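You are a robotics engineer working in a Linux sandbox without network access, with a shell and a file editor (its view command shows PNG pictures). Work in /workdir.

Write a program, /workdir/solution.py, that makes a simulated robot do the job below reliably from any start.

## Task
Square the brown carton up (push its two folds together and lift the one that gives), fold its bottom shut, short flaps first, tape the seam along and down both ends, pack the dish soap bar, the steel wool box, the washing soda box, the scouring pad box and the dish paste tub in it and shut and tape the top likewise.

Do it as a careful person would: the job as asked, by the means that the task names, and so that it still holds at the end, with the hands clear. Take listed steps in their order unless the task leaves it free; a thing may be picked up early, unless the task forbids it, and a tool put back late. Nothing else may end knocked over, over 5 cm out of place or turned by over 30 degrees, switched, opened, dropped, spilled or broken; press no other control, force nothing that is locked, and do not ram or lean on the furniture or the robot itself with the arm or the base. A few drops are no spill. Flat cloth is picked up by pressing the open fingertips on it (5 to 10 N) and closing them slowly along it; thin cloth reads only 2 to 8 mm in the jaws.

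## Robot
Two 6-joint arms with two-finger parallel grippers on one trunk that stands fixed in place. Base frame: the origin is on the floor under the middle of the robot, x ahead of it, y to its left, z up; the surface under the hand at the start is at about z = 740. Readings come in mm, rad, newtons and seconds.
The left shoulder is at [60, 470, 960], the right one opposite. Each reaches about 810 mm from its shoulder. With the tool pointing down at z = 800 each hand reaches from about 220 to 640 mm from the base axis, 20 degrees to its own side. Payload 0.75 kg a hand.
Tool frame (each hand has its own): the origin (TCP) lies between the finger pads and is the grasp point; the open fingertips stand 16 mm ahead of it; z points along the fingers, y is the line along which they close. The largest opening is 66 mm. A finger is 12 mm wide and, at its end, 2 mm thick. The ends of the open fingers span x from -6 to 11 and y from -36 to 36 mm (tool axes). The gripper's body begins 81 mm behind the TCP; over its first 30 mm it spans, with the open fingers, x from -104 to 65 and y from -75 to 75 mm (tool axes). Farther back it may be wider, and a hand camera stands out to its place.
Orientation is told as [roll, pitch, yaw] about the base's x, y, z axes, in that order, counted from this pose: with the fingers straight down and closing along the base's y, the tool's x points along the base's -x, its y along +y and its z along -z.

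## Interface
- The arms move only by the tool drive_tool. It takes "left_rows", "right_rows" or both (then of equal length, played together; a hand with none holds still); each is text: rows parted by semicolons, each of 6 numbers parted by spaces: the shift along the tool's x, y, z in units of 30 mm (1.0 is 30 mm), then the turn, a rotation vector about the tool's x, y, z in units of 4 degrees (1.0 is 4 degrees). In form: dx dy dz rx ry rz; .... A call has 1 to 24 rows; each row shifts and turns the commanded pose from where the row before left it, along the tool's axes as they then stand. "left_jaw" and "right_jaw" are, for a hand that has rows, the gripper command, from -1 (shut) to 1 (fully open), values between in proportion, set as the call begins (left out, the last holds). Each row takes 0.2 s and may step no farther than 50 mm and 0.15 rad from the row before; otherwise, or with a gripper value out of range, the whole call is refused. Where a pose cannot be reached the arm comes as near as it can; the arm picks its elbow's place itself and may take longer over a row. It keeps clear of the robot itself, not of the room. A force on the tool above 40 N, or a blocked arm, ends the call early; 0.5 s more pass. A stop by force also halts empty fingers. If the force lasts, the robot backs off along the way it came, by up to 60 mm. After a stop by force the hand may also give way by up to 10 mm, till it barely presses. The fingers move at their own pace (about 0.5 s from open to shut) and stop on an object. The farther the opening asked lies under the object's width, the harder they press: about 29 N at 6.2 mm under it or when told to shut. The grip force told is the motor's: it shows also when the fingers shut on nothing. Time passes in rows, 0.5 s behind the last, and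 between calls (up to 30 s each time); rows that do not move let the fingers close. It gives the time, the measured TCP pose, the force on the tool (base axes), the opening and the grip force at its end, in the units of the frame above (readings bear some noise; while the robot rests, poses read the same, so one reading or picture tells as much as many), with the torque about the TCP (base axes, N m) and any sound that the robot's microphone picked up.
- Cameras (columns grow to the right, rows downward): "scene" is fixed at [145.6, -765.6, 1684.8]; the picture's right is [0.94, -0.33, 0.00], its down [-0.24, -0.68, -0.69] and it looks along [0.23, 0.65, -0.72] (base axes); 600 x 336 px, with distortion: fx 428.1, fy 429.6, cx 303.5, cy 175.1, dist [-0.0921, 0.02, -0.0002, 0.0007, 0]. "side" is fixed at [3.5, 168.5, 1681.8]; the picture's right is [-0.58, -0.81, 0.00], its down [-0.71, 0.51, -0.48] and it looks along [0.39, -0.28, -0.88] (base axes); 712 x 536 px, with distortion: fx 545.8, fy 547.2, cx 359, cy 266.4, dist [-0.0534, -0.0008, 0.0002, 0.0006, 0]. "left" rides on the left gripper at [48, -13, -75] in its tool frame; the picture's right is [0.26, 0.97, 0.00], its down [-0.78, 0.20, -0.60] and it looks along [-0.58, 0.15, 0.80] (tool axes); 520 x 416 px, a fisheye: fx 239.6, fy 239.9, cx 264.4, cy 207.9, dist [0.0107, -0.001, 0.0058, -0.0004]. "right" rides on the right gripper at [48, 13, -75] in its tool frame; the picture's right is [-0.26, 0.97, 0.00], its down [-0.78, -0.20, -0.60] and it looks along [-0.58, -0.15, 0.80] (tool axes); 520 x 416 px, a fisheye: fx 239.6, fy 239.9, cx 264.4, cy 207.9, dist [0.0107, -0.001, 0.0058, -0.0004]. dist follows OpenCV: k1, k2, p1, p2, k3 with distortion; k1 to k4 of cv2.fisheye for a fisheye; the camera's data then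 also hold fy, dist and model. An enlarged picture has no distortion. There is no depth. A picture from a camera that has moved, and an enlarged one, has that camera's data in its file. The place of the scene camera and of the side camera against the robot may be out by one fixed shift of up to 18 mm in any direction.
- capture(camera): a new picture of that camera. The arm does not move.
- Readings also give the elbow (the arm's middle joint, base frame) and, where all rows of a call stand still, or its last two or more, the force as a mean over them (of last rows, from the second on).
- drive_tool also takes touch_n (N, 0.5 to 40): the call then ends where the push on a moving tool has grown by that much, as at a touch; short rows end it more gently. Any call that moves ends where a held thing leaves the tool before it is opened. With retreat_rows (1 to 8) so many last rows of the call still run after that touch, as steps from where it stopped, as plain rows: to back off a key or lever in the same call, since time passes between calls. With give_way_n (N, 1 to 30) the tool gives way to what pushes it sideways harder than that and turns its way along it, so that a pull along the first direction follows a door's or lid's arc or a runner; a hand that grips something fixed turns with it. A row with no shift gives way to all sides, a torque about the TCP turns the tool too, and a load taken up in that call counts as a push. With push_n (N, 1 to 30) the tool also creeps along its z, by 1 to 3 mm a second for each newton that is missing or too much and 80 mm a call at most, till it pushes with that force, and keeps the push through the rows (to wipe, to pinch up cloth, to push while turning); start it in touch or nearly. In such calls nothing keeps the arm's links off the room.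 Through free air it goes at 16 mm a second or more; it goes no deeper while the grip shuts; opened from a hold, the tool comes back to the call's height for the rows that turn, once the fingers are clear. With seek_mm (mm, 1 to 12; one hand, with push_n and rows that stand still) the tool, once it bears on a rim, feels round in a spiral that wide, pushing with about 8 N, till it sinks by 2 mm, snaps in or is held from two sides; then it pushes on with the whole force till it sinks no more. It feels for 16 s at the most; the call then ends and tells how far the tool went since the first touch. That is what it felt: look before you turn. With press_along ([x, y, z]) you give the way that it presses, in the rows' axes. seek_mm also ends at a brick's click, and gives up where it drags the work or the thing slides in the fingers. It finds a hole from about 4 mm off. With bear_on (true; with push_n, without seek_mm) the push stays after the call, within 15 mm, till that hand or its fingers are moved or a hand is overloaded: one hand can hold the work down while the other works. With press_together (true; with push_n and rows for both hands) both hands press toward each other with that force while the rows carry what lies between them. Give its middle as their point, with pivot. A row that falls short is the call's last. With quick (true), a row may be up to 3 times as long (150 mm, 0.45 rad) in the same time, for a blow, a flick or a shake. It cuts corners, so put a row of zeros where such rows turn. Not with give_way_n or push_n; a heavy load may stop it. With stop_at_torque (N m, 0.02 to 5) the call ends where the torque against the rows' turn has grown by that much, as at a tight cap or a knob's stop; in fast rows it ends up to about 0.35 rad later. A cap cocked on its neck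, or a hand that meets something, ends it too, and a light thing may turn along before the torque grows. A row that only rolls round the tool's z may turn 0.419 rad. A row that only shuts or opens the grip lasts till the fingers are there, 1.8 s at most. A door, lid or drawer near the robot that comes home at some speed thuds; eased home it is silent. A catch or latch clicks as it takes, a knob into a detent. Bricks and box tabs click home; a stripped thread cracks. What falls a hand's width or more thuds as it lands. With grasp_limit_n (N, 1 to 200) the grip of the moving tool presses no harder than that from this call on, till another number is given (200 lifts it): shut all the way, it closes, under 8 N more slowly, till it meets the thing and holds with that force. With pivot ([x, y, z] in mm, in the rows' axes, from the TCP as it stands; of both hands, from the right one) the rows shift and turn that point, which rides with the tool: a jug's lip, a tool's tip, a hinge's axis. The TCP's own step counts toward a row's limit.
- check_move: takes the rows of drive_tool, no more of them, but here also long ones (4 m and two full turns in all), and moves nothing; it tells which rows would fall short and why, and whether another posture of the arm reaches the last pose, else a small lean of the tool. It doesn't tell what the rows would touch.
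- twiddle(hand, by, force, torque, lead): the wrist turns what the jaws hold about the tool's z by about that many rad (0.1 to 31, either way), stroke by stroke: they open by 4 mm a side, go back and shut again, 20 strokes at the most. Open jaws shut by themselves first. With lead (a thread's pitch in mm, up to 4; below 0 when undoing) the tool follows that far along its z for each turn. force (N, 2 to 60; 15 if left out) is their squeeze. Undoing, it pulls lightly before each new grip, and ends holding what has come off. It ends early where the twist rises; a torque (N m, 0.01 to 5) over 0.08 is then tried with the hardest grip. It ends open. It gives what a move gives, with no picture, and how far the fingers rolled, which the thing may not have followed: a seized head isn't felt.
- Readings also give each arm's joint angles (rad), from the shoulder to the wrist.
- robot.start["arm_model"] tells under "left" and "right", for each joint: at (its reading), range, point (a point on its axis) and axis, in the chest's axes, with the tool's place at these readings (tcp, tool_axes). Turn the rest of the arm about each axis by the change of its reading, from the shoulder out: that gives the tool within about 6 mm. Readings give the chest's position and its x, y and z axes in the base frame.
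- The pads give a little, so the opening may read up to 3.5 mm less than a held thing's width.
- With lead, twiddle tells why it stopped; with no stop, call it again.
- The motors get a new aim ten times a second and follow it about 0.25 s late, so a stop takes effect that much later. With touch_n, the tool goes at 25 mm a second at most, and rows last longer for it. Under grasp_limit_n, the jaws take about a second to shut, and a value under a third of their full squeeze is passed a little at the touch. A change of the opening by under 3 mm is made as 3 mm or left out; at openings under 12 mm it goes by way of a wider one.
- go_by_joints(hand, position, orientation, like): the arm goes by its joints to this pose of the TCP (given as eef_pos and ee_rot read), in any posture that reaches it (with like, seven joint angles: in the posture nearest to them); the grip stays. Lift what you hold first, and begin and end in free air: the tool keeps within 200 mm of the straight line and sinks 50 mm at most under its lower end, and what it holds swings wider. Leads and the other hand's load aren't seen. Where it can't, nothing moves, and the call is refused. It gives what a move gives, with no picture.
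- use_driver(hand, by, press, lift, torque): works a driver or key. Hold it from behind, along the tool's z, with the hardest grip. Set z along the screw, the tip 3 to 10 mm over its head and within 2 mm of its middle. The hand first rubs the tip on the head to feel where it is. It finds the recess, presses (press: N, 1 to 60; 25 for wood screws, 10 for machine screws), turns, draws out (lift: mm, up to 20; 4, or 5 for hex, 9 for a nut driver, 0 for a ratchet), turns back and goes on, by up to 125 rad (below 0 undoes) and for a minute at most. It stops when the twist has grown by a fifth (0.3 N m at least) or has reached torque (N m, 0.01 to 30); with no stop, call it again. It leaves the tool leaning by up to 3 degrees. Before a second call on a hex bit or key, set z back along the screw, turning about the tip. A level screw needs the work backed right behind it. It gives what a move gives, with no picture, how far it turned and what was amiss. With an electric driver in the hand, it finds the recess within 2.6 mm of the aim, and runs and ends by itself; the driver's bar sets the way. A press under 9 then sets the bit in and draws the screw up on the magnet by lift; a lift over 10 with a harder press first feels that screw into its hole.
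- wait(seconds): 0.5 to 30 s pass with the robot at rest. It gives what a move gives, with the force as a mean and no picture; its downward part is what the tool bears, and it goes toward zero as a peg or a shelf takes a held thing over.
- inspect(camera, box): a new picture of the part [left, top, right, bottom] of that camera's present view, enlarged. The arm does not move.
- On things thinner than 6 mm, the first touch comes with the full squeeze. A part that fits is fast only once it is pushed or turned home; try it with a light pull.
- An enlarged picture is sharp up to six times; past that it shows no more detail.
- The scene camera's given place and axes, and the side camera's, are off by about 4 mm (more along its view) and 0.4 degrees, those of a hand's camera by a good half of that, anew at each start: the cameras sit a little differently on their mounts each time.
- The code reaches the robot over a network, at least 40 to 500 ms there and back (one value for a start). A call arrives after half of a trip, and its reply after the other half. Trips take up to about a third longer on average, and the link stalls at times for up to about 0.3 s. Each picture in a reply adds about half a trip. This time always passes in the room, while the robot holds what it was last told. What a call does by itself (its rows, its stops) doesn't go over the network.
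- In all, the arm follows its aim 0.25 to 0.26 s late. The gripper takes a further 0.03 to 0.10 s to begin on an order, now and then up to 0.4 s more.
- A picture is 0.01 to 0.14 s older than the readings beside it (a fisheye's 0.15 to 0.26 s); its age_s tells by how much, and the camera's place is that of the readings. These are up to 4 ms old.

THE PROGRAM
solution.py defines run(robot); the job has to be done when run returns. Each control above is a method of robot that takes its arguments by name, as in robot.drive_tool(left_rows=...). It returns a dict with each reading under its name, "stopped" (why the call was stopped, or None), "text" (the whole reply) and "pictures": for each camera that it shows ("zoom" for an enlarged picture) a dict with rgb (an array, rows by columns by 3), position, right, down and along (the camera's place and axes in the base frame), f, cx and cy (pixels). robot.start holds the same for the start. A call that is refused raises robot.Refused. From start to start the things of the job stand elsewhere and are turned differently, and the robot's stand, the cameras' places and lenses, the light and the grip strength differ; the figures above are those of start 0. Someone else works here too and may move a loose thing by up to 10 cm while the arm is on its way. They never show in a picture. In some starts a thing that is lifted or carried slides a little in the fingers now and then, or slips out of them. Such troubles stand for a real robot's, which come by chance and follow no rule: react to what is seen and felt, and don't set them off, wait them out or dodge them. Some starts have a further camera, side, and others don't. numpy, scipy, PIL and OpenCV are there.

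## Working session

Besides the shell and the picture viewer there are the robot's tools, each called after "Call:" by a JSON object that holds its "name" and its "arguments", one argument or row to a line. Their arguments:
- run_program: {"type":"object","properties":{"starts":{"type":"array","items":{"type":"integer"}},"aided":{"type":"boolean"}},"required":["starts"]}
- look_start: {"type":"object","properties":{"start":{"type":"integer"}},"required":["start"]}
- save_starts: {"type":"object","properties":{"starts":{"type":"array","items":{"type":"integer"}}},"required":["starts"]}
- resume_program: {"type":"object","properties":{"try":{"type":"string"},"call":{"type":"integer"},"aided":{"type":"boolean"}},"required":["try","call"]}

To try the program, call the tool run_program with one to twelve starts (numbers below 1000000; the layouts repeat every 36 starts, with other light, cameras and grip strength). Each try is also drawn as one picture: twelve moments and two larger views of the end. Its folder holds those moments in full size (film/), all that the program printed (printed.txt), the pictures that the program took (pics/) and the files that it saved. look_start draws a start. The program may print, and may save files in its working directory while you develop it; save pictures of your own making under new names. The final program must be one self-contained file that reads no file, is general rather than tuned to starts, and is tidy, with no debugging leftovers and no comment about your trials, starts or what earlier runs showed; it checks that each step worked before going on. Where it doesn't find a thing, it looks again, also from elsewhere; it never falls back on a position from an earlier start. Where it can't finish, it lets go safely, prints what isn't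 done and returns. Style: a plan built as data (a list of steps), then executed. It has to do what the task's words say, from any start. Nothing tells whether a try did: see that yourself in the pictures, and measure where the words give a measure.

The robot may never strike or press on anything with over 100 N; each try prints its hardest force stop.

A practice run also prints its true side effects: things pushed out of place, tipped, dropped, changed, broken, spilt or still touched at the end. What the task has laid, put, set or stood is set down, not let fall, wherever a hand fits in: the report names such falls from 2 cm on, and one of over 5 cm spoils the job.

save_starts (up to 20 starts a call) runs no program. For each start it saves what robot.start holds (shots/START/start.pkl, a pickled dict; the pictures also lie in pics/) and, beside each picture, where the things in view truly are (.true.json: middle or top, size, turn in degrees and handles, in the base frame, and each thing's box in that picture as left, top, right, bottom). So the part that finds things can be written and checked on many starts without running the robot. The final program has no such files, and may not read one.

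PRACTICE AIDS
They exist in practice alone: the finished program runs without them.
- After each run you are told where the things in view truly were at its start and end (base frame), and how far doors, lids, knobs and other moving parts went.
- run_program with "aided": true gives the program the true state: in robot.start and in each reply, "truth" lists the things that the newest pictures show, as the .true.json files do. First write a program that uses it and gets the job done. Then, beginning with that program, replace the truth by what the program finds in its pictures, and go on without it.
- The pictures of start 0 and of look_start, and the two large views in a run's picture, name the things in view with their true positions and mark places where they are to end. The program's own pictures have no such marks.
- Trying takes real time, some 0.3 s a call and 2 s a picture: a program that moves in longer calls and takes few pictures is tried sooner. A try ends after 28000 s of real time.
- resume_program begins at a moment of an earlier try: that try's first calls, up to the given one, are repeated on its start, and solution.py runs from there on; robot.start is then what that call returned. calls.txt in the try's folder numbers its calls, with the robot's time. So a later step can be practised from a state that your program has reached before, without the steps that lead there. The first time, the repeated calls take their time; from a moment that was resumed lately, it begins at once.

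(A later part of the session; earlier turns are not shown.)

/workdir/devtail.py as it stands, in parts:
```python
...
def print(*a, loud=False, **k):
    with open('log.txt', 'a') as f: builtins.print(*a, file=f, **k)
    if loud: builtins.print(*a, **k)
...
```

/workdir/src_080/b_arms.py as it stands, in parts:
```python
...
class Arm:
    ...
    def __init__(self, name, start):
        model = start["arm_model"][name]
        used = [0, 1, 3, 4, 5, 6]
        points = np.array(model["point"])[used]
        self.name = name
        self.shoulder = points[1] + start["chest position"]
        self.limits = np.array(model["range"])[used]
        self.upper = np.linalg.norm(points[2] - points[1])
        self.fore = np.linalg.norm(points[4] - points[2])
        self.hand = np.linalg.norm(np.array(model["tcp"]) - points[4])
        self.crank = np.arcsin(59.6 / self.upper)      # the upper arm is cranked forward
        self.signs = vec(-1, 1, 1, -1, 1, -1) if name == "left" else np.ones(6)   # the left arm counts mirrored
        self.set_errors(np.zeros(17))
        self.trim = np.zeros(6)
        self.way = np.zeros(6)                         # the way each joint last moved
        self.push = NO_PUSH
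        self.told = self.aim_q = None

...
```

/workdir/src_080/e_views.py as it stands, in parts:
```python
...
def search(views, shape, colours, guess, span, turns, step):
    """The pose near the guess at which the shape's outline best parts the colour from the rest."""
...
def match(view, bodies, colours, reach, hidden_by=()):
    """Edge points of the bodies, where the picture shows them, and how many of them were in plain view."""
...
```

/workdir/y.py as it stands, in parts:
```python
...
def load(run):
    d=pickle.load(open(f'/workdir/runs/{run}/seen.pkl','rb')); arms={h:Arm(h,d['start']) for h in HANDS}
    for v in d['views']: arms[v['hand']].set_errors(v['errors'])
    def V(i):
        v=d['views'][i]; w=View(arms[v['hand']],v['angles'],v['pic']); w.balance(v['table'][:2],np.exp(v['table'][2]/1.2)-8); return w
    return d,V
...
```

```bash
cd /workdir && python3 - <<'E'
from PIL import Image, ImageDraw
import glob
ds=sorted(glob.glob('runs/080_start*'))[:11]
W,H=640,400
out=Image.new('RGB',(4*400,3*300))
for i,d in enumerate(ds):
    im=Image.open(sorted(glob.glob(d+'/film/*.png'))[-1]); print(d,im.size)
E
ls runs/080_start2010/pics | tail -14; cat src/o_pack.py
```

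```text
runs/080_start2010 (640, 400)
runs/080_start2047 (640, 400)
runs/080_start2087 (640, 400)
runs/080_start2089 (640, 400)
runs/080_start2128 (640, 400)
runs/080_start2167 (640, 400)
runs/080_start2205 (640, 400)
runs/080_start2244 (640, 400)
runs/080_start2283 (640, 400)
runs/080_start2322 (640, 400)
runs/080_start2361 (640, 400)
613_left.json
613_left.png
614_right.json
614_right.png
615_left.json
615_left.png
616_right.json
616_right.png
618_right.json
618_right.png
621_right.json
621_right.png
630_right.json
630_right.png


# ---------------------------------------------------------------- the goods
# The hand fits into the carton only near its middle, leaning back, with its fingers closing along the seam.

CARRY_HEIGHT = 990
SQUEEZE = 18                                           # N; the full grip would crush a thin box


def grip_point(good):
    """How far beyond the middle of a good, and how far below its top, the fingers take it."""
    return (0, 13) if good.is_round else (good.size[0] / 2 - 14, 9)


def taking(good, spot, azimuth, lift=0):
    ahead, down = grip_point(good)
    return way(at_height(spot.centre, TABLE + good.size[2] - down + lift) + ahead * heading(azimuth),
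               pointing(azimuth, 70 if good.is_round else 58))


def in_box(box, s, t, z, dip, lean=0):
    return way(box.at(s, -t, z), turn(box.across, -lean) @ pointing(box.yaw - 90, dip))


def outward(job, spot):
    return spot.centre - at_height(job.rig.arms["right"].shoulder, 0)


def above(job, good, spot, azimuth):
    """A waypoint over a good's place, clear of all that lies on the table."""
    back = np.interp(np.linalg.norm(outward(job, spot)), [400, 600], [0, 45])
    return shifted(taking(good, spot, azimuth, 110), -back * unit(outward(job, spot)))


def look_for(job, wanted):
    return job.eyes.goods(wanted, job.bulk(job.goods.keys() - wanted), (job.hinge or 770) + 115)


def find_goods(job):
    """Look the goods' side of the table over. Those that are not seen keep their last known places."""
    job.goods |= look_for(job, [good for good in GOODS if good not in job.packed])


def holds(job, good):
    return abs(job.rig.opening("right") - good.size[1] + 1.5) < 5


def can_take(job, good, spot, azimuth, stretch):
    return all(job.rig.arms["right"].reaches(taking(good, spot, azimuth, lift), stretch + lift / 2) for lift in range(0, 90, 15))


def approach(job, good, spot):
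    """The way that the fingers are to point, nearly along the good, and how much nearer it first has to come."""
    out = outward(job, spot)
    along = bearing(out) + (0 if good.is_round else wrap(spot.yaw - bearing(out) - 10, 180) + 10)
    return next(((along + turned, short) for short in range(0, 160, 5) for turned in (0, 6, -6, 12, -12, 18, -18)
                 if can_take(job, good, Spot(spot.centre - short * unit(out), 0), along + turned, 570)), (along, 0))


def look_for_fallen(job, good):
    return job.eyes.fallen_good(good, job.bulk(job.goods.keys() - {good}), (job.hinge or 770) + 115)


def topple(job, face, spot):
    """Tip a good that rests on a narrow face over with a fingertip, toward where the table is bare."""
    _, width, height = face.size

    def room(side):
        return job.eyes.bare[covered(solids(face.shape(), Spot(spot.centre + (width + 25) * side, spot.yaw)), MAP)].sum()

    toward = max((spot.across, -spot.across), key=room)
    drag(job.rig, "right", spot.at(0, 0, TABLE + height + 2) + 5 * toward, 55 * toward, 4)
    job.note("toppled", at=spot.at(0, 0, 800), size=400)


def locate(job, good):
    """Where the good lies on a broad face: near its last place, elsewhere, or after being tipped back from a fall."""
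    if good not in job.unsettled:
        spot = good in job.goods and job.eyes.good(good, job.goods[good], job.bulk(job.goods.keys() - {good}))
        if not spot:
            job.goods.pop(good, None)
            find_goods(job)
        if spot or good in job.goods:
            return spot or job.goods[good]
    for _ in range(4):
        seen = look_for_fallen(job, good)
        require(seen, f"the {good.name} was not found")
        face, spot = seen
        if face.size[2] == good.size[2]:
            return spot
        topple(job, face, spot)
    raise Trouble(f"the {good.name} does not lie flat")


def take(job, good, spot, azimuth, depth, sure):
    """Reach for the good and lift it, unless a last look shows that it is gone. Tells whether it came along."""
    rig = job.rig
    rig.go("right", above(job, good, spot, azimuth), jaw=66)
    rig.go("right", taking(good, spot, azimuth, 25), step=15)
    rig.settle("right")
    if (sure or job.eyes.still_shows(good, spot)) and rig.reach_down("right", taking(good, spot, azimuth, -depth)):
        job.unsettled.add(good)
        rig.grip("right", 0, grasp_limit_n=SQUEEZE)
        job.note("taken", at=spot.at(0, 0, 800))
    if holds(job, good):
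        job.put_down = lambda: holds(job, good) and set_down(job, good, spot, azimuth, depth)
    else:
        rig.grip("right", 66)
    rig.go("right", taking(good, spot, azimuth, 45), above(job, good, spot, azimuth), step=15)
    return holds(job, good)


def pick(job, good):
    """Take one of the goods off the table, drawing it nearer first if need be. Gives how much deeper than usual it is held."""
    missed = []
    for _ in range(7):
        spot = job.goods[good] = locate(job, good)
        out = outward(job, spot)
        azimuth, short = approach(job, good, spot)
        if short:
            slide = -(short + 15) * unit(out)
            drag(job.rig, "right", at_height(spot.centre, TABLE + good.size[2] + 2), slide, 4)
            job.goods[good] = Spot(spot.centre + slide, spot.yaw)
            continue
        before = sum(spot.near(other, 6, 181) for other in missed)
        depth = np.interp(before, [0, 3], [0, 9]) + np.interp(np.linalg.norm(out), [350, 550], [5, 0])
        if take(job, good, spot, azimuth, depth, sure=before > 0):
            return depth
        missed.append(spot)
    raise Trouble(f"the {good.name} does not stay in the fingers")


def set_down(job, good, spot, azimuth, depth):
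    rig = job.rig
    rig.go("right", above(job, good, spot, azimuth), taking(good, spot, azimuth, 45), step=20, spin=6)
    rig.settle("right")
    rig.go("right", taking(good, spot, azimuth, 10), taking(good, spot, azimuth, -depth - 2), step=9, hold=1)
    job.note("set down", at=spot.at(0, 0, 800))
    require(holds(job, good), f"the {good.name} has slipped from the fingers")
    rig.grip("right", 66)
    job.goods[good], job.put_down = Spot(spot.centre, azimuth), None
    job.unsettled.discard(good)
    rig.go("right", taking(good, spot, azimuth, 45), above(job, good, spot, azimuth), step=20)


def work_area(job):
    """The room that the carton, the hands at its folds and the handle of the gun will need on the table."""
    ready = ready_place(job)
    guns = (job.gun, Spot(job.gun.centre, ready.yaw), job.gun.toward(ready, 0.5), ready)
    return (solids([drum(TABLE * Z, 145, 1)], job.station(0))
            + solids([block(TABLE * Z, vec(360, 250, 1)), block(TABLE * Z, vec(410, 100, 1))], job.flat_place())
            + [gun.place(block(vec(-130, HANDLE_SIDE, TABLE), vec(170, 84, 1))) for gun in guns])


def free_place(job, good, area):
    """The nearest place outside the area where the table is bare and the fingers have room round the good, if any."""
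    others = [solid for other, spot in job.goods.items() if other is not good for solid in solids(other.shape(), spot)]
    room, outside = (3 * cv2.distanceTransform(np.pad(free, 1).astype(np.uint8), cv2.DIST_L2, 5)[1:-1, 1:-1]
                     for free in (job.eyes.bare & ~covered(others, MAP), ~covered(area, MAP)))
    room = np.minimum(room, outside + 10)
    for needed in (46, 40):
        for place in sorted(MAP[::2, ::2][room[::2, ::2] > needed], key=lambda p: np.linalg.norm(p - job.goods[good].centre)):
            out = outward(job, Spot(place, 0))
            for turned in (0, -20, 20, -40, 40) if np.linalg.norm(out) > 320 else ():
                spot = Spot(place, bearing(out) + turned)
                ends = np.round((spot.place(np.outer([-16, 16], X)) - MAP[0, 0])[:, :2] / 3).astype(int)
                if (good.is_round or room[tuple(ends.T)].min() > needed) and can_take(job, good, spot, spot.yaw, 558):
                    return spot


def clear_work_area(job):
    """Set aside the goods that lie where the work is to be done."""
    find_goods(job)
    area = work_area(job)
    for good in sorted(job.goods, key=lambda good: -job.goods[good].centre[0]):
        points = between(corners_of(solids(good.shape(), job.goods[good])), *edge_points(good.shape(), 12))
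        spot = covered(area, points).any() and free_place(job, good, area)
        if spot:
            depth = pick(job, good)
            set_down(job, good, spot, spot.yaw, depth)
    job.rig.park()


def place_for_packing(job):
    """Turn the carton so that the right hand reaches into it over a long wall."""
    bring_box(job, job.station(180, 310))


def pack(job, good, s, t, z, dip):
    """Set one of the goods down in the carton, the fingertips at s along the seam, t beyond it and the height z."""
    rig = job.rig
    if good in job.packed:
        return
    pick(job, good)
    job.see_box(job.box, job.flaps, hands=["left"])
    require(job.box.near(job.station(180, 310), 35, 15), "the carton has been moved")
    box, lean, entry = job.box, 0.42 * s, max(68, dip + 2)
    outside = in_box(box, s / 4, -130, CARRY_HEIGHT, dip)
    descent = [in_box(box, s / 4, t - 30, CARRY_HEIGHT, dip), in_box(box, 0.7 * s, t - 22, 925, dip + 2, lean),
               in_box(box, 0.8 * s, t - 6, 885, entry - 2, lean), in_box(box, 0.85 * s, t - 3, 850, entry, lean),
               in_box(box, 0.95 * s, t, z + 15, dip + 1, lean)]

    def lower_in():
        rig.go("right", *descent[:2], step=20, spin=5)
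        require(rig.reach_down("right", descent[2], slack=18) and holds(job, good), f"the {good.name} does not go into the carton")
        rig.go("right", *descent[3:], in_box(box, s, t, z, dip, lean), step=8, spin=3, hold=1)
        for aside in (-8, 8, 0):
            if rig.lag("right")[2] > 11:
                rig.go("right", in_box(box, s + aside, t, z - 4, dip, lean), step=4, hold=1)

    def withdraw():
        rig.go("right", *[stage for stage in descent[::-1] if stage[0][2] > rig.pose("right")[0][2]], outside, step=18)

    rig.go("right", outside, step=22, spin=6)
    require(holds(job, good), f"the {good.name} has slipped from the fingers")
    set_back, job.put_down = job.put_down, lambda: (withdraw(), set_back())
    try:
        lower_in()
    except Trouble:
        if holds(job, good):
            raise
    job.note("down")
    arrived, job.put_down = holds(job, good), None
    job.packed.append(good)
    del job.goods[good]
    rig.grip("right", min(66, good.size[1] + 14))
    job.note("let go")
    withdraw()
    if not arrived and look_for_fallen(job, good):
        job.packed.remove(good)
        raise Trouble(f"the {good.name} has fallen beside the carton")


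def place_for_closing(job):
    job.see_box(job.box, job.flaps)
    bring_box(job, job.station(90, 375))
```

```bash
cd /workdir && grep -hE "pinched:" runs/07[1-6]_*/log.txt | grep -oE " w[0-9]+" | sort | uniq -c; python3 - <<'E'
import glob,re
for f in sorted(glob.glob('/workdir/runs/07[2-6]_*/log.txt')):
    step=0; rows=[]
    for l in open(f):
        m=re.match(r'== (\d+) ',l)
        if m: step=int(m[1])+1
        if step==16 and re.search(r'^#\d+ (down|let go):',l):
            d=re.search(r'r\[([^\]]*)\] d\[([^\]]*)\]',l); g=re.search(r'soda\[([^\]]*)\] y(\S+) t(\S+)',l); s=re.search(r'soap\[([^\]]*)\]',l); p=re.search(r'pad\[([^\]]*)\]',l)
            rows.append((l.split(':')[0],d and d[1].split()[2],d and d[2].split(),g and g.groups(),s and s[1],p and p[1]))
    if rows: print(f.split('/')[-2],*[str(r).replace("'",'') for r in rows[:1]],rows[1][3] if len(rows)>1 else '')
E
grep -nE "^(SOAP|PADS|SODA|WOOL|TUB|GOODS)" src/*.py
```

```text
      6  w4
      9  w5
     17  w6
      1  w7
      1  w8
072_start361 (#450 down, 786.7, [4.7, -0.9, 6.7], ( -1 -25 782, 2, 1),  57 -11 762, -61 -17 766) (' -1 -25 762', '2', '0')
072_start430 (#457 down, 783., [1.2, 1.1, 3.], (  1 -27 771, 1, 4),  56 -12 762, -58 -18 766) ('  1 -27 762', '0', '0')
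072_start447 (#425 down, 781.5, [0.8, 1.2, 1.5], (  1 -26 771, 2, 2),  55 -10 762, -59 -12 766) ('  1 -26 762', '2', '0')
072_start492 (#437 down, 782.7, [3.4, 1.3, 2.7], (  0 -29 775, 1, 1),  55 -13 762, -59 -15 766) ('  0 -29 762', '1', '0')
072_start598 (#396 down, 782.4, [5.3, -0.9, 2.4], ( -6 -24 777, 1, 1),  47 -11 762, -62 -15 766) (' -6 -24 762', '1', '0')
072_start620 (#463 down, 779.4, [1.5, 0.3, -0.5], (  1 -25 775, 3, 1),  58 -10 762, -60 -22 766) ('  1 -25 762', '3', '0')
072_start657 (#431 down, 784.4, [1.7, -1.7, 4.4], (  0 -24 776, 4, 1),  55  -9 762, -58 -18 766) ('  0 -24 762', '4', '0')
072_start704 (#356 down, 783.9, [0.9, -1.1, 3.9], (  1 -25 776, 4, 1),  57 -12 762, -56 -15 766) ('  1 -24 762', '4', '0')
072_start749 (#372 down, 798.8, [10.7, 0.4, 18.7], ( -9 -26 790, 1, 4),  39 -13 770, -59 -13 766) (' -4 -18 762', '0', '0')
073_start545 (#625 down, 781.1, [1.3, 2.9, 1.1], (  0 -30 772, 1, 1),  52 -18 762, -58 -17 766) ('  0 -30 762', '1', '0')
073_start769 (#463 down, 782.2, [5.2, 0., 2.1], ( -5 -27 778, 0, 1),  57 -13 762, -62 -10 766) (' -6 -27 762', '0', '0')
073_start794 (#440 down, 779., [2.3, -1.1, -0.9], ( -2 -24 769, 0, 2),  58 -14 762, -58 -14 766) (' -2 -24 762', '0', '0')
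073_start810 (#429 down, 782.3, [1.6, 2.9, 2.3], ( -1 -28 773, 0, 1),  50 -15 763, -58 -15 767) ('  0 -27 762', '1', '1')
073_start861 (#419 down, 781.2, [0.7, -0.7, 1.2], ( -3 -29 772, 6, 1),  59 -16 762, -59 -16 766) (' -4 -28 762', '6', '0')
073_start878 (#444 down, 782.7, [2.7, 1.3, 2.7], ( -2 -28 776, 0, 1),  58 -16 762, -58 -17 766) (' -2 -28 762', '0', '0')
073_start904 (#429 down, 787.2, [3.2, 0.5, 7.1], ( -3 -26 782, 0, 1),  50 -14 762, -62 -13 766) (' -3 -26 762', '0', '0')
073_start932 (#597 down, 786.4, [3.6, -0.9, 6.4], ( -3 -28 780, 2, 1),  48 -12 762, -62 -15 766) (' -3 -28 762', '2', '0')
073_start955 (#331 down, 783., [4.3, 0.8, 2.9], ( -4 -30 778, 1, 1),  49 -17 762, -61 -17 766) (' -4 -30 762', '1', '0')
073_start972 (#418 down, 783.5, [2.6, 2.9, 3.4], ( -2 -31 776, 1, 0),  59 -17 762, -58 -18 766) (' -2 -31 762', '1', '0')
076_start1011 (#366 down, 780.8, [3.4, 0.2, 0.8], ( -3 -28 773, 2, 1),  54 -16 762, -62 -16 766) (' -4 -28 762', '2', '0')
076_start1050 (#454 down, 783.1, [4.2, -1., 3.1], ( -3 -27 775, -2, 1),  57 -17 762, -63 -16 766) (' -3 -27 762', '-2', '0')
076_start1087 (#348 down, 782.5, [2.7, 0.1, 2.5], ( -1 -27 775, 2, 1),  56 -17 762, -60 -14 766) (' -1 -28 762', '2', '0')
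076_start1127 (#443 down, 789.7, [-1.4, 6.9, 9.6], (  2 -30 797, 1, 41),  58 -15 762, -43  17 767) ('  1 -27 785', '-8', '45')
076_start1164 (#427 down, 782.6, [5.3, -2.8, 2.6], ( -5 -24 773, -2, 1),  49 -12 762, -61 -15 766) (' -4 -24 763', '-2', '4')
076_start1204 (#470 down, 783.6, [0.5, 1.4, 3.6], (  1 -30 776, 0, 1),  56 -12 762, -60 -17 766) ('  1 -30 762', '-1', '0')
076_start1283 (#331 down, 783.6, [2.1, -1.3, 3.6], ( -2 -25 778, 1, 1),  50 -14 762, -59 -13 766) (' -2 -25 762', '1', '0')
076_start1321 (#437 down, 784.8, [5.1, -1.3, 4.8], ( -3 -25 774, -2, 1),  54 -19 762, -64 -12 766) (' -3 -25 762', '-2', '0')
076_start1358 (#385 down, 778.7, [-0.5, 1.8, -1.3], (  1 -30 771, 1, 1),  51 -16 762, -57 -18 766) ('  2 -29 762', '1', '0')
076_start1395 (#380 down, 780.2, [0.3, -0.2, 0.2], (  1 -26 771, -1, 1),  51 -15 762, -61 -14 766) ('  1 -26 762', '-1', '0')
076_start1432 (#371 down, 781., [2.9, 2., 1.], ( -2 -28 773, -1, 1),  49 -17 762, -62 -18 766) (' -2 -28 762', '-1', '0')
src/d_shapes.py:106:SOAP = Good("dish soap bar", (80, 50, 30), (225, 228, 105), GREEN, 0.5)
src/d_shapes.py:107:WOOL = Good("steel wool box", (75, 50, 40), (90, 140, 215), WHITE, 0.66)
src/d_shapes.py:108:SODA = Good("washing soda box", (70, 45, 36), (205, 85, 75), WHITE, 0.72)
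src/d_shapes.py:109:PADS = Good("scouring pad box", (80, 50, 38), WHITE, GREEN, 0.55)
src/d_shapes.py:110:TUB = Good("dish paste tub", (57, 57, 38), (235, 165, 80), (125, 80, 60), 0.6, is_round=True)
src/d_shapes.py:111:GOODS = (SODA, TUB, PADS, WOOL, SOAP)                  # the easiest to tell first
```

```bash
cd /workdir && for s in 2089 2128 2010; do python3 - $s <<'E'
import sys
L=[l.split() for l in open(f'/workdir/runs/080_start{sys.argv[1]}/calls.txt')]
w=[i for i,l in enumerate(L) if l[3]=='wait']
a,b=w[1],w[2]
seg=L[b-135:b]
print(sys.argv[1],seg[0][0],' '.join(('C' if l[3]=='capture' else f'{float(l[1])-float(p[1]):.1f}') for p,l in zip(seg,seg[1:])))
E
done
```

```text
2089 361 2.0 2.0 2.5 C 6.1 3.4 1.8 1.2 1.2 1.2 3.7 1.6 5.2 3.2 C 2.8 2.1 1.2 1.2 1.2 C 1.8 1.1 1.2 1.8 2.5 C 4.7 3.4 2.0 1.1 1.2 1.2 3.8 1.6 5.0 2.2 C 1.8 2.0 1.2 1.1 1.2 C 2.0 1.2 1.2 2.3 2.6 C 2.7 3.4 1.8 1.1 1.3 1.1 3.8 1.8 5.4 3.4 C 1.8 2.2 1.2 C 1.8 1.2 1.1 1.2 2.0 2.6 C 4.8 3.4 1.8 1.2 1.1 2.8 2.4 4.6 3.2 C 5.1 1.2 1.2 1.1 2.0 4.0 2.5 4.0 C 2.0 2.2 1.2 1.2 1.1 C 1.8 1.2 1.2 1.1 1.8 2.6 C 4.6 3.0 1.8 1.2 1.2 1.2 3.2 2.4 4.8 2.0 C C 4.5 1.6 1.6 5.0 1.1 1.2 1.6 1.4 2.5 C C 4.7 1.2 1.2 1.1 3.8 1.6 2.7
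2128 292 C 2.4 1.8 0.9 1.0 C 1.5 1.0 1.0 1.7 2.4 C 3.9 3.1 1.6 0.9 1.0 1.0 3.5 1.2 4.8 2.4 C 2.1 1.8 0.9 1.0 C 1.7 1.9 3.0 1.1 1.0 1.8 1.9 C C 3.0 C 2.3 C 2.7 C 2.3 C 12.9 C 1.8 C 2.8 C 4.7 1.8 1.0 C 1.7 2.0 2.3 C 3.4 3.0 1.5 1.0 1.0 0.9 3.6 1.3 5.2 2.4 C 2.1 1.8 1.0 0.9 C 1.6 0.9 1.0 1.9 2.4 C 3.0 3.2 1.7 1.0 0.9 2.6 1.4 4.3 3.0 C 1.7 1.9 1.0 C 1.5 1.0 1.0 1.9 2.4 C 4.5 2.9 1.6 0.9 1.0 2.9 1.2 4.6 1.8 C C 4.3 0.9 1.0 1.4 0.9 1.4 4.8 0.9 1.2 1.0 1.3 1.2 2.4 C C 4.4 0.9 1.0 1.0 3.6 1.3 2.4
2010 326 1.3 1.3 1.7 1.5 3.7 C C 3.2 C 2.2 2.1 1.3 1.5 1.4 C 2.2 1.4 2.3 2.7 C 2.9 3.5 2.0 1.3 1.3 3.9 1.7 5.1 2.5 C 2.5 2.1 1.3 1.3 C 2.0 1.3 2.3 2.7 C 3.5 3.5 1.9 1.3 1.3 3.9 1.7 5.1 2.3 C 4.1 2.3 1.3 1.3 C 2.1 2.5 2.7 C 5.8 3.3 1.9 1.3 1.3 1.4 3.9 1.7 5.5 3.3 C 3.0 2.4 1.3 1.3 C 2.0 1.3 1.4 1.3 2.1 2.8 C 5.2 3.6 1.8 1.4 1.2 1.4 2.9 1.7 4.7 3.3 C 2.3 2.3 1.3 1.3 C 2.0 2.0 2.7 C 5.4 3.1 2.0 1.4 1.3 1.3 3.4 1.5 4.9 2.1 C C 4.8 1.3 1.3 1.7 1.4 1.4 1.7 5.1 1.7 1.5 2.7 C C 4.5 1.3 1.3 1.3 3.9 1.7 2.7
```

```bash
cd /workdir && python3 - <<'E'
import glob,re,collections
R=collections.defaultdict(list)
for f in sorted(glob.glob('/workdir/runs/07[2-6]_*/log.txt')):
    step=0; cur={}
    for l in open(f):
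        m=re.match(r'== (\d+) ',l)
        if m: step=int(m[1])+1
        m=re.search(r'^#\d+ (down|let go):',l)
        if m and 14<=step<=18:
            n=['soap','pad','soda','wool','paste'][step-14]
            g=re.search(n+r'\[([^\]]*)\] y(\S+) t(\S+)',l); d=re.search(r'r\[([^\]]*)\] d\[([^\]]*)\]',l)
            if g: cur[m[1]]=(int(g[1].split()[2]),int(g[3]),float(d[2].split()[2]))
            if m[1]=='let go' and len(cur)==2: R[n].append(f"{cur['down'][0]-cur['let go'][0]}/t{cur['down'][1]}/d{cur['down'][2]:.0f}"); cur={}
for n,v in R.items(): print(n,*v)
E
cat xdrop.py | head -40; grep -l "let fall" runs/07*/printed.txt 2>/dev/null | head
```

```text
soap 26/t20/d4 24/t21/d4 21/t21/d-0 20/t21/d2 20/t21/d-1 15/t21/d2 22/t21/d2 24/t21/d5 25/t20/d5 20/t21/d1 28/t21/d4 23/t21/d1 15/t21/d1 22/t21/d4 24/t21/d4 25/t21/d5 26/t20/d6 26/t21/d4 23/t21/d3 16/t21/d1 21/t21/d2 21/t21/d2 22/t20/d1 20/t21/d-0 20/t21/d2 24/t21/d4 24/t21/d4 19/t22/d2 28/t21/d4 19/t21/d-1 21/t20/d1
pad 19/t22/d5 15/t21/d4 11/t21/d0 16/t22/d3 12/t22/d1 10/t22/d6 13/t22/d1 9/t22/d-0 17/t22/d6 14/t21/d1 15/t21/d2 9/t21/d-2 10/t20/d-0 13/t20/d2 14/t21/d1 16/t21/d4 13/t21/d2 15/t21/d2 13/t21/d-0 15/t21/d4 14/t21/d1 10/t21/d-1 25/t40/d2 16/t21/d4 13/t21/d1 14/t21/d1 14/t21/d4 9/t21/d0 12/t22/d1 15/t22/d0
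soda 20/t1/d7 9/t4/d3 9/t2/d2 13/t1/d3 15/t1/d2 13/t1/d-0 14/t1/d4 14/t1/d4 28/t4/d19 10/t1/d1 16/t1/d2 7/t2/d-1 11/t1/d2 10/t1/d1 14/t1/d3 20/t1/d7 18/t1/d6 16/t1/d3 14/t0/d3 11/t1/d1 13/t1/d3 13/t1/d2 12/t41/d10 10/t1/d3 14/t1/d4 16/t1/d4 12/t1/d5 9/t1/d-1 9/t1/d0 11/t1/d1
wool 14/t24/d1 25/t24/d8 12/t24/d-1 17/t23/d3 14/t23/d2 12/t23/d1 18/t24/d4 21/t24/d5 26/t23/d6 21/t23/d5 15/t24/d3 16/t23/d3 11/t24/d3 18/t23/d3 15/t23/d1 18/t23/d1 22/t24/d6 21/t24/d3 17/t24/d1 15/t24/d-1 19/t24/d4 18/t24/d0 24/t23/d7 14/t24/d3 17/t24/d4 21/t24/d5 17/t24/d6 17/t23/d2 13/t24/d-1 18/t24/d2
paste 6/t2/d3 6/t2/d4 0/t2/d3 7/t2/d3 5/t2/d3 7/t2/d5 7/t2/d5 6/t2/d4 7/t2/d6 5/t2/d2 2/t2/d3 3/t2/d2 1/t2/d0 12/t1/d9 7/t2/d4 7/t2/d4 2/t2/d-0 5/t2/d2 3/t2/d2 8/t1/d5 5/t2/d4 0/t2/d-1 0/t49/d21 1/t2/d2 1/t2/d0 8/t2/d4 8/t1/d5 3/t2/d1 0/t1/d5 3/t2/d1
G=take_gun.__globals__
G['hold_lid']=lambda job,s: job.rig.wait(2)
G['lid_is_held']=lambda job: True
job.step=0; job.see_box_again=lambda: None
survey(job); draw_gun_nearer(job); carry_out(job,[Step('clear',clear_work_area)])
seed=int(abs(job.gun_home.centre[1]+job.goods[SODA].centre[0])*10)
def truth(tag,key,at):
    T=_note(job,tag,at=at,size=500) or {}
    print('TRUE',tag,[(k,t.get('centre'),t.get('yaw'),t.get('tilt')) for k,t in T.items() if key in k],rig.n)
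_note=Job.note; watch={'key':'box'}
def note2(job,tag,**k):
    if tag in('toppled','retrieving'): return truth(tag,watch['key'],k['at'])
Job.note=note2
def drop(job,good,how):
    watch['key']=good.name
    depth=pick(job,good); spot=watch['spot']=job.goods[good]; p,R,_=rig.aim('right'); az=watch['az']=bearing(R[:,2])
    if how==0:
        rig.grip('right',0,grasp_limit_n=1); rig.wait(1.5); rig.shift('right',-35*Z)
    else:
        rig.go('right',way(rig.aimed_tip('right')-35*Z,turn(heading(az),62)@R),hold=2)
    rig.grip('right',66); job.put_down=None; truth('dropped%d'%how,good.name,spot.at(0,0,780)); rig.go('right',(p,R,NO_PUSH))
def again(job,good):
    depth=pick(job,good); set_down(job,good,watch['spot'],watch['az'],depth); truth('again',good.name,watch['spot'].at(0,0,780))
rig.park(); watch['key']='gun'
job.hinge=ON_BOTTOM; job.box=job.taping_place()
_go=rig.go; state={'arm':'lay_gun_down'}
def go(hand,*route,**k):
    if state['arm']!=sys._getframe(1).f_code.co_name: return _go(hand,*route,**k)
    state['arm']=None; how=seed%3; print('TRUE how',how)
    if how==0:
        _go(hand,*route,**k); rig.grip('right',40)
    else:
        _go(hand,route[0],**k); mid=rig.leg('right',route[0],rig.arms['right'].aim_q,route[1])(.45 if how==1 else .8)
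        _go(hand,mid,**k)
        with suppress(Trouble): _go(hand,route[1],jaw=30,**k)
    rig.grip('right',0)
    truth('dropped','gun',vec(560,-120,800)); raise Trouble('slip')
rig.go=go
def show(job): truth('after','gun',vec(560,-60,800))
print('undone',[s.label for s in carry_out(job,[Step('ready',make_gun_ready),Step('take',take_gun),Step('lay',lay_gun_down),Step('show',show)])][:2],loud=True)
```

```bash
cd /workdir && cat > endview.py <<'E'
"""python3 endview.py 080 -> v/e1.png (ends), v/e2.png (hand views of the taped faces)"""
import sys,glob,json,cv2,numpy as np,re
ds=sorted(glob.glob(f'runs/{sys.argv[1]}_start*'),key=lambda d:int(d.split('start')[1]))
def tile(im,txt,size):
    im=cv2.resize(im,size,interpolation=cv2.INTER_CUBIC); cv2.putText(im,txt,(3,14),0,.5,(0,255,255),1); return im
def grid(T,c):
    T=T+[np.zeros_like(T[0])]*(-len(T)%c); return np.vstack([np.hstack(T[i:i+c]) for i in range(0,len(T),c)])
A=[];B=[]
for d in ds:
    s=d.split('start')[1]; fs=sorted(glob.glob(d+'/film/*.png'))
    A.append(tile(cv2.imread(fs[-1])[40:360,60:540],s,(390,260)))
    P=sorted(glob.glob(d+'/pics/*.png'),key=lambda f:int(f.split('/')[-1].split('_')[0])); n=[int(f.split('/')[-1].split('_')[0]) for f in P]
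    # check_tape: left,right,left,right in a row, then right
    hits=[i for i in range(len(P)-4) if [f.split('_')[-1][0] for f in P[i:i+5]]==list('lrlrr') and n[i+3]-n[i]==3 and n[i+4]-n[i+3]<=3 and json.load(open(P[i+4][:-3]+'json'))['position'][0]<420 and abs(json.load(open(P[i+4][:-3]+'json'))['along'][2]+.7)<.2]
    print(s,[n[i] for i in hits])
    for i in (hits[0],hits[-1]) if hits else ():
        for f in (P[i+2],P[i+4]):
            j=json.load(open(f[:-3]+'json')); im=cv2.imread(f); z=880 if i==hits[0] else 815
            Q=(np.array([350,10,z])-j['position'])@np.c_[j['right'],j['down'],j['along']]; r=np.hypot(*Q[:2]); u=np.array([j['cx'],j['cy']])+j['f']*np.arctan2(r,Q[2])*Q[:2]/r; h=int(150*j['f']/np.linalg.norm(Q))
            B.append(tile(cv2.getRectSubPix(im,(2*h,2*h),tuple(map(float,u))),s+(' bottom' if i==hits[0] else ' top'),(190,190)))
cv2.imwrite('v/e1.png',grid(A,4)); cv2.imwrite('v/e2.png',grid(B,8))
E
python3 endview.py 080
```

```text
2010 []
2047 []
2087 []
2089 []
2128 []
2167 []
2205 []
2244 []
2283 []
2322 []
2361 []
2401 []Traceback (most recent call last):
  File "/workdir/endview.py", line 21, in <module>
    cv2.imwrite('v/e1.png',grid(A,4)); cv2.imwrite('v/e2.png',grid(B,8))
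                                                              ~~~~^^^^^
  File "/workdir/endview.py", line 7, in grid
    T=T+[np.zeros_like(T[0])]*(-len(T)%c); return np.vstack([np.hstack(T[i:i+c]) for i in range(0,len(T),c)])
                       ~^^^
IndexError: list index out of range
```

```bash
cd /workdir && python3 - <<'E'
import glob,json
P=sorted(glob.glob('runs/080_start2010/pics/*.json'),key=lambda f:int(f.split('/')[-1].split('_')[0]))
for f in P[-14:]:
    j=json.load(open(f)); print(f.split('/')[-1],j['position'],j['along'])
E
```

```text
527_right.json [444.3, -148.2, 1053.3] [0.6683, 0.5854, -0.4591]
545_left.json [305.5, 347.4, 1139.7] [0.4583, -0.8216, -0.3389]
556_right.json [293.3, -279.0, 1141.0] [0.5444, 0.7441, -0.3873]
558_right.json [445.1, -156.1, 1063.3] [0.7135, 0.5454, -0.4397]
574_left.json [364.2, 35.1, 922.7] [0.3304, -0.6836, -0.6507]
575_right.json [360.2, -254.6, 1107.3] [0.8037, 0.5883, -0.0893]
611_right.json [442.9, -151.8, 1041.9] [0.6624, 0.5663, -0.4904]
613_left.json [300.5, 346.7, 1145.3] [0.4613, -0.8224, -0.3332]
614_right.json [292.4, -277.0, 1135.1] [0.4841, 0.7681, -0.4192]
615_left.json [300.4, 346.7, 1145.4] [0.4615, -0.8224, -0.3329]
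616_right.json [292.1, -277.3, 1135.0] [0.484, 0.7679, -0.4195]
618_right.json [412.8, -213.2, 1045.8] [0.0622, 0.8884, -0.4549]
621_right.json [447.1, -149.2, 1044.9] [0.662, 0.5678, -0.4893]
630_right.json [457.6, -148.2, 1056.0] [0.6707, 0.5794, -0.4631]
```

```bash
cd /workdir && sed -i "s/ and json.load(open(P\[i+4\]\[:-3\]+'json'))\['position'\]\[0\]<420 and abs(json.load(open(P\[i+4\]\[:-3\]+'json'))\['along'\]\[2\]+.7)<.2\]/ and json.load(open(P[i+4][:-3]+'json'))['along'][0]<.25]/" endview.py && python3 endview.py 080
```

```text
2010 [317, 613]
2047 [316, 609]
2087 [286, 573]
2089 [349, 652]
2128 [235, 641]
2167 [545]
2205 [371, 666]
2244 [297, 588]
2283 [314, 607]
2322 [324, 640]
2361 [336, 615]
2401 []
```

View /workdir/v/e1.png

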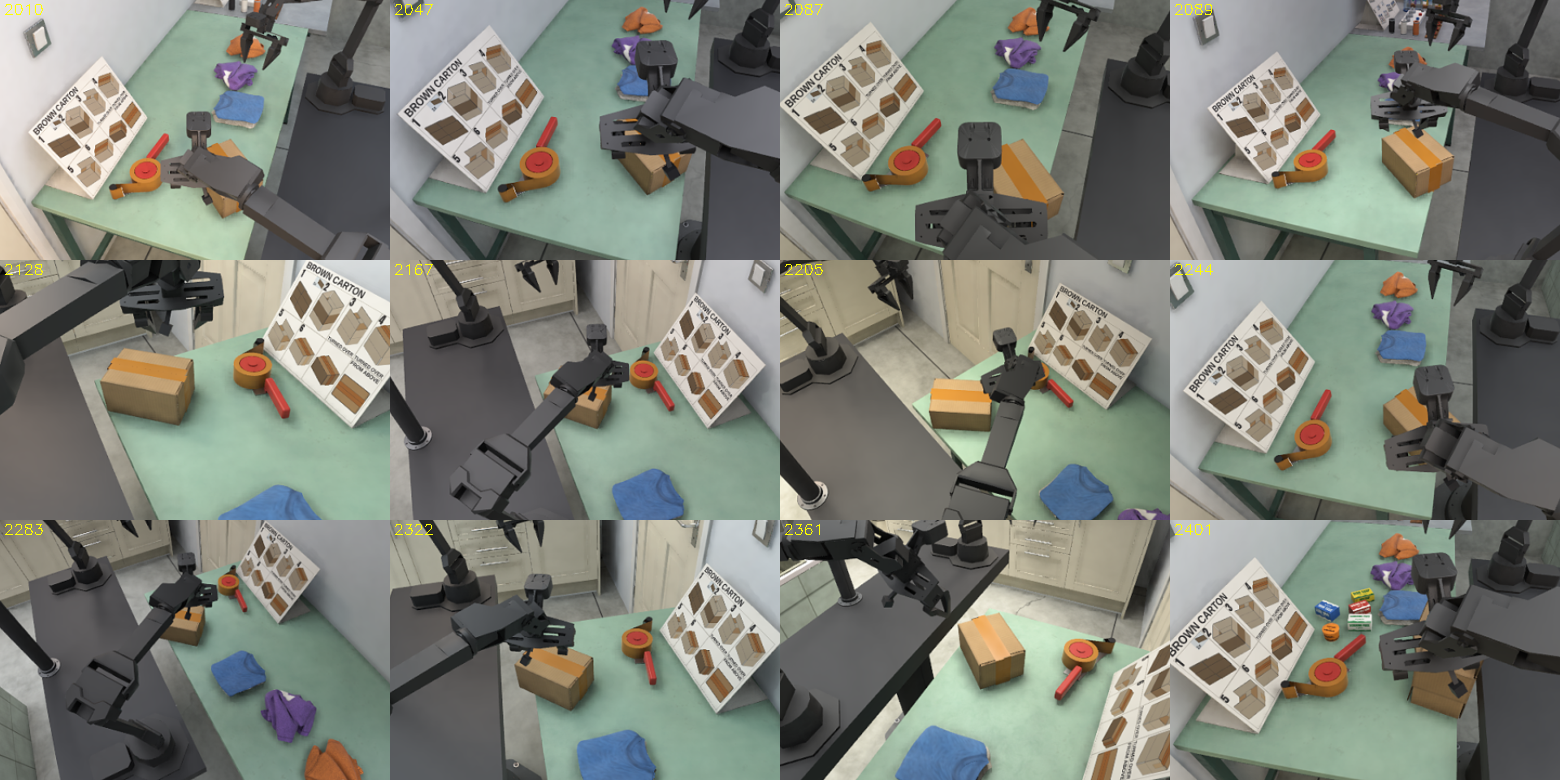

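View /workdir/v/e2.png

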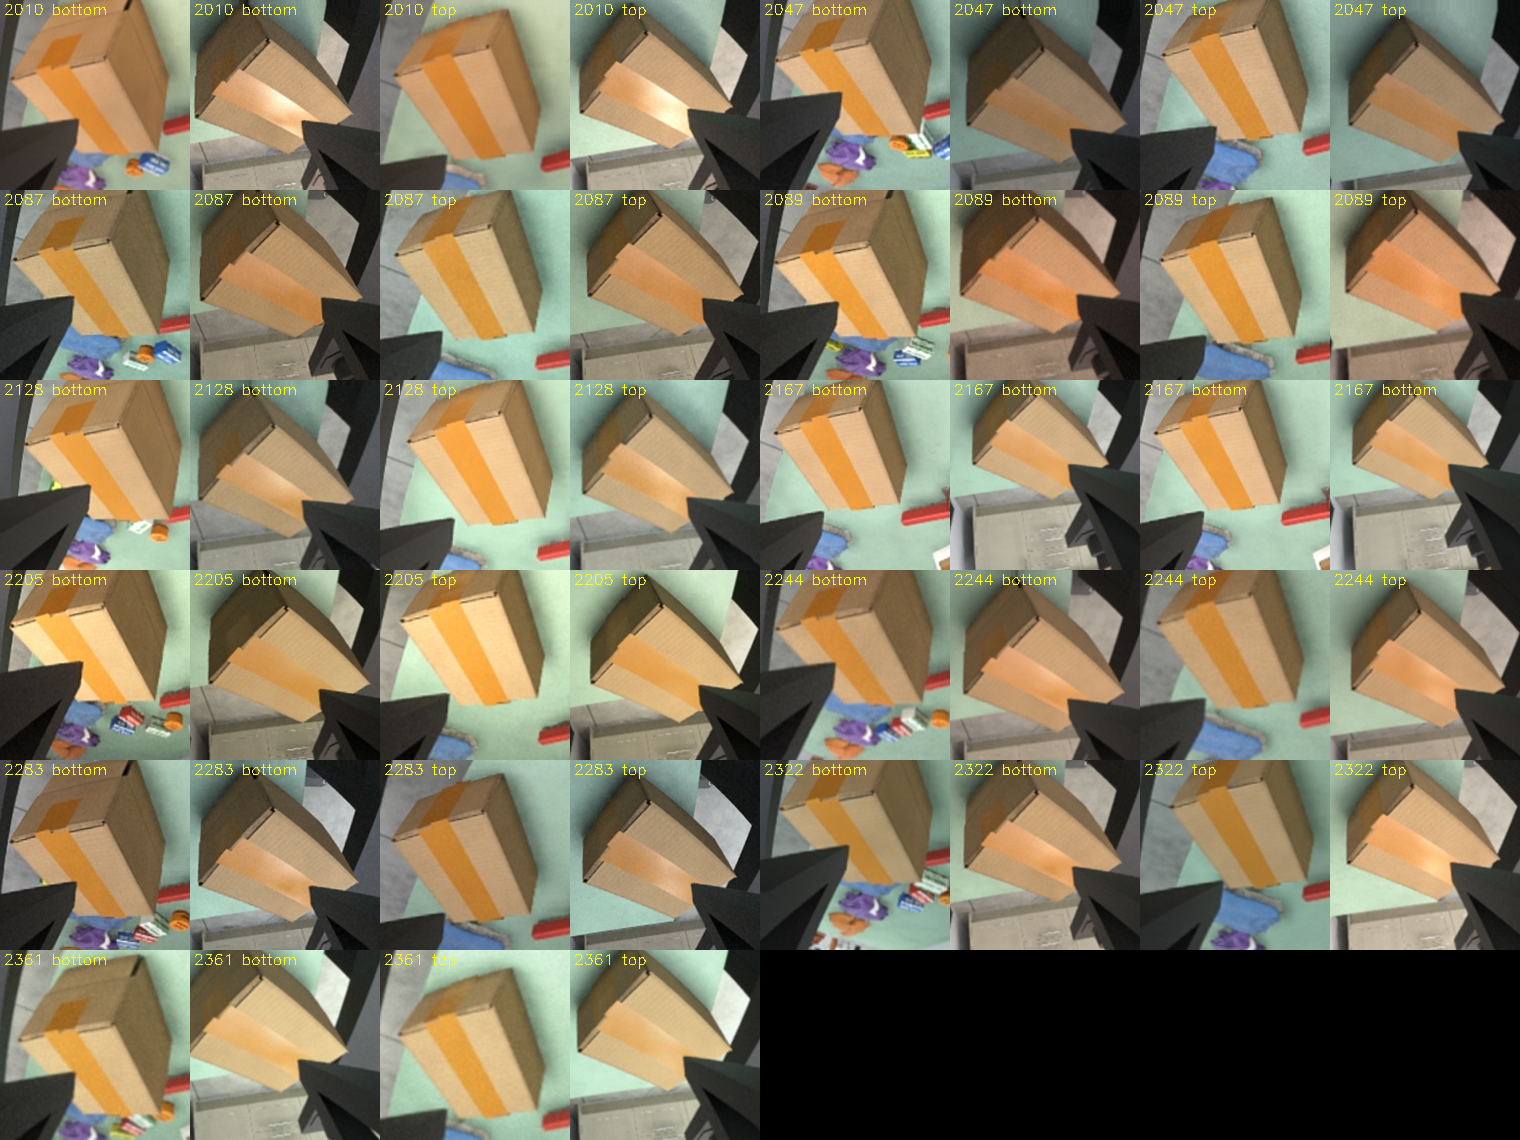

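```bash
cd /workdir && sed -n 72,112p src/d_shapes.py; cat off.py sv.py | head -50; grep -n "def fallen_good" -A32 src/g_eyes.py; grep -n "def standing_carton" -A22 src/d_shapes.py
```

```text
class Good:
    """One of the things to pack: its size, the colours of its label's ground and ink, and how well a picture has to match."""

    def __init__(self, name, size, ground, ink, likeness, is_round=False):
        self.name, self.size, self.is_round = name, vec(*size), is_round
        self.ground, self.ink, self.likeness = vec(*ground), vec(*ink), likeness

    def shape(self):
        length, width, height = self.size
        if not self.is_round:
            return [block((TABLE + height / 2) * Z, self.size)]
        if width < length:
            return [drum(-width / 2 * Z, length / 2, width)[..., [0, 2, 1]] + (TABLE + height / 2) * Z]
        return [drum(TABLE * Z, length / 2, height)]

    def faces(self):
        """How it may look after a fall: as before, bottom up, on a long side, or on an end."""
        looks = (((0, 1, 2), False), ((0, 2, 1), not self.is_round), ((1, 2, 0), False))[:3 - self.is_round]
        return [self] + [Good(self.name, self.size[list(order)], self.ground, self.ink if printed else self.ground,
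                              self.likeness if printed else 0.75, self.is_round) for order, printed in looks]

    def label(self, s, t):
        """How far these points of its top lie outside the rim, and their colour: two lines of text and a band."""
        half = self.size / 2
        outside = np.hypot(s, t) - half[0] if half[0] == half[1] else np.maximum(abs(s) - half[0], abs(t) - half[1])
        s, t = (abs(s) / 19, t / 14) if self.is_round else (abs(s) / half[0], t / half[1])
        inked = sum(share * (abs(t - middle) < tall) * (s < wide)
                    for share, middle, tall, wide in ((0.65, 0.44, 0.24, 0.86), (0.3, -0.16, 0.14, 0.42), (1, -0.83, 0.2, 1.03)))
        return outside, self.ground + inked[..., None] * (self.ink - self.ground)


WHITE, GREEN = (220, 228, 226), (88, 155, 102)
SOAP = Good("dish soap bar", (80, 50, 30), (225, 228, 105), GREEN, 0.5)
WOOL = Good("steel wool box", (75, 50, 40), (90, 140, 215), WHITE, 0.66)
SODA = Good("washing soda box", (70, 45, 36), (205, 85, 75), WHITE, 0.72)
PADS = Good("scouring pad box", (80, 50, 38), WHITE, GREEN, 0.55)
TUB = Good("dish paste tub", (57, 57, 38), (235, 165, 80), (125, 80, 60), 0.6, is_round=True)
GOODS = (SODA, TUB, PADS, WOOL, SOAP)                  # the easiest to tell first

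import pickle,glob,time,sys
for f in sorted(glob.glob('/workdir/src/*.py')): exec(compile(open(f).read(),f,'exec'))
np.set_printoptions(precision=1,suppress=True,linewidth=190)
from vw import sheet
def load(path):
    d=pickle.load(open(path,'rb')); arms={h:Arm(h,d['start']) for h in HANDS}; V=[]
    class Fake(Rig):
        def __init__(s): s.arms=arms
    rig=Fake()
    for v in d['views']:
        rig.now=v['now']; w=View(arms[v['hand']],rig.angles(v['hand']),v['pic']); w.tag=v['tag']; w.way=v.get('way'); w.tc=w.table_colour(); V.append(w)
    for h in HANDS:
        t=np.median([w.tc[0] for w in V if w.arm.name==h and w.tc],axis=0)
        for w in V:
            if w.arm.name==h: w.balance(t,w.tc[1] if w.tc else 180)
    return d,arms,V
def draw(view,things,base=None):
    im=cv2.resize(view.lens['rgb'][:,:,::-1] if base is None else base,None,fx=2,fy=2,interpolation=cv2.INTER_CUBIC)
    for bodies,col in things:
        pairs,shares,out=outline(bodies,view.eye,6); P=view.project(between(corners_of(bodies),pairs,shares))
        for p in P: cv2.circle(im,tuple(np.int32(np.clip(p*2+.5,-99,9999)*8)),8,(255,0,255),-1,cv2.LINE_AA,3)
        m,_=match(view,bodies,col,3)
        for p in m[2]: cv2.circle(im,tuple(np.int32((p*2+.5)*8)),6,(255,0,0),-1,cv2.LINE_AA,3)
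    return im
# offline access to a run's seen.pkl
exec(open('/workdir/off.py').read())
def seen(run):
    d=pickle.load(open(glob.glob(f'/workdir/runs/{run}*/seen.pkl')[0],'rb')); arms={h:Arm(h,d['start']) for h in HANDS}; V=[]
    for v in d['views']: arms[v['hand']].set_errors(v['errors'])
    for v in d['views']:
        w=View(arms[v['hand']],v['angles'],v['pic']); w.balance(v['table'][:2],np.exp(v['table'][2]/1.2)-8); V.append(w)
    return d,arms,V
195:    def fallen_good(self, good, others, above):
196-        """Which face a good shows that may have fallen, and where it lies; gives nothing if it is not on the table."""
197-        def best(views, middle, span):
198-            fits = [(*spot_good(views, face, middle, span, others), face) for face in good.faces()]
199-            self.note("fallen " + good.name, views, *[np.r_[pose, score] for pose, score, _ in fits])
200-            return max(fits, key=lambda fit: fit[1] - fit[2].likeness / 2)
201-
202-        for stances in OVERVIEWS:
203-            views = self.over_goods(stances, above)
204-            place = at_height(best(views, GOODS_AREA, 280)[0], 780)
205-            pose, score, face = best(views + self.look("right", place, CLOSE_UP, above), place, 40)
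206-            if score > face.likeness:
207-                return face, Spot(pose[:2], pose[2])
208-
209-    def still_shows(self, good, spot):
210-        """Whether the good lies where it was seen, under the right hand."""
211-        views = [self.picture("right")]
212-        pose, score = spot_good(views, good, spot.centre, 12, [])
213-        self.note("last " + good.name, views, pose, score, pose[:2] - spot.centre[:2])
214-        return score > good.likeness - 0.15 and Spot(pose[:2], spot.yaw).near(spot, 7, 1)
215-
216-    def note(self, tag, views, *facts):
217-        pass
47:def standing_carton(hinge, upper, fold=90, far_foot=0, near_foot=0):
48-    """The carton with its upper long hinges at that height: on its open flaps, which may lean, or on a closed end."""
49-    lower = (far_foot, 0, near_foot, 0) if hinge == ON_FLAPS else SHUT
50-    return [panel + (hinge - HINGE_HEIGHTS[0]) * Z for panel in carton(fold, upper, lower)]
51-
52-
53-# The gun's own axes are those of a Spot at the middle of its roll, headed toward its roller, as it lies on its side.
54-ROLLER, GUN_WEIGHT_AT = vec(107.6, -61, 769), vec(-17, -11, 769)
55-HANDLE_END, HANDLE_SIDE = -189, -25.5
56-FALLS = ((769, 0, 0), (779, 12, 0), (794, 26, -90), (794, -9, -90), (794, -21, -90))   # on its side, or on the rim of its roll
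57-
58-
59-def lying_gun():
60-    """The red parts of the tape gun."""
61-    return [drum(793.5 * Z, 37.3, 1), block(vec(-125, -26, 769), vec(127, 18.5, 35))]
62-
63-
64-def tilted_gun(height, pitch, roll):
65-    """The red parts of the gun as a fall may leave it, with the middle of its roll at that height."""
66-    return [(prism - 769 * Z) @ (turn(Y, pitch) @ turn(X, roll)).T + height * Z for prism in lying_gun()]
67-
68-
69-def gun_bulk():
```

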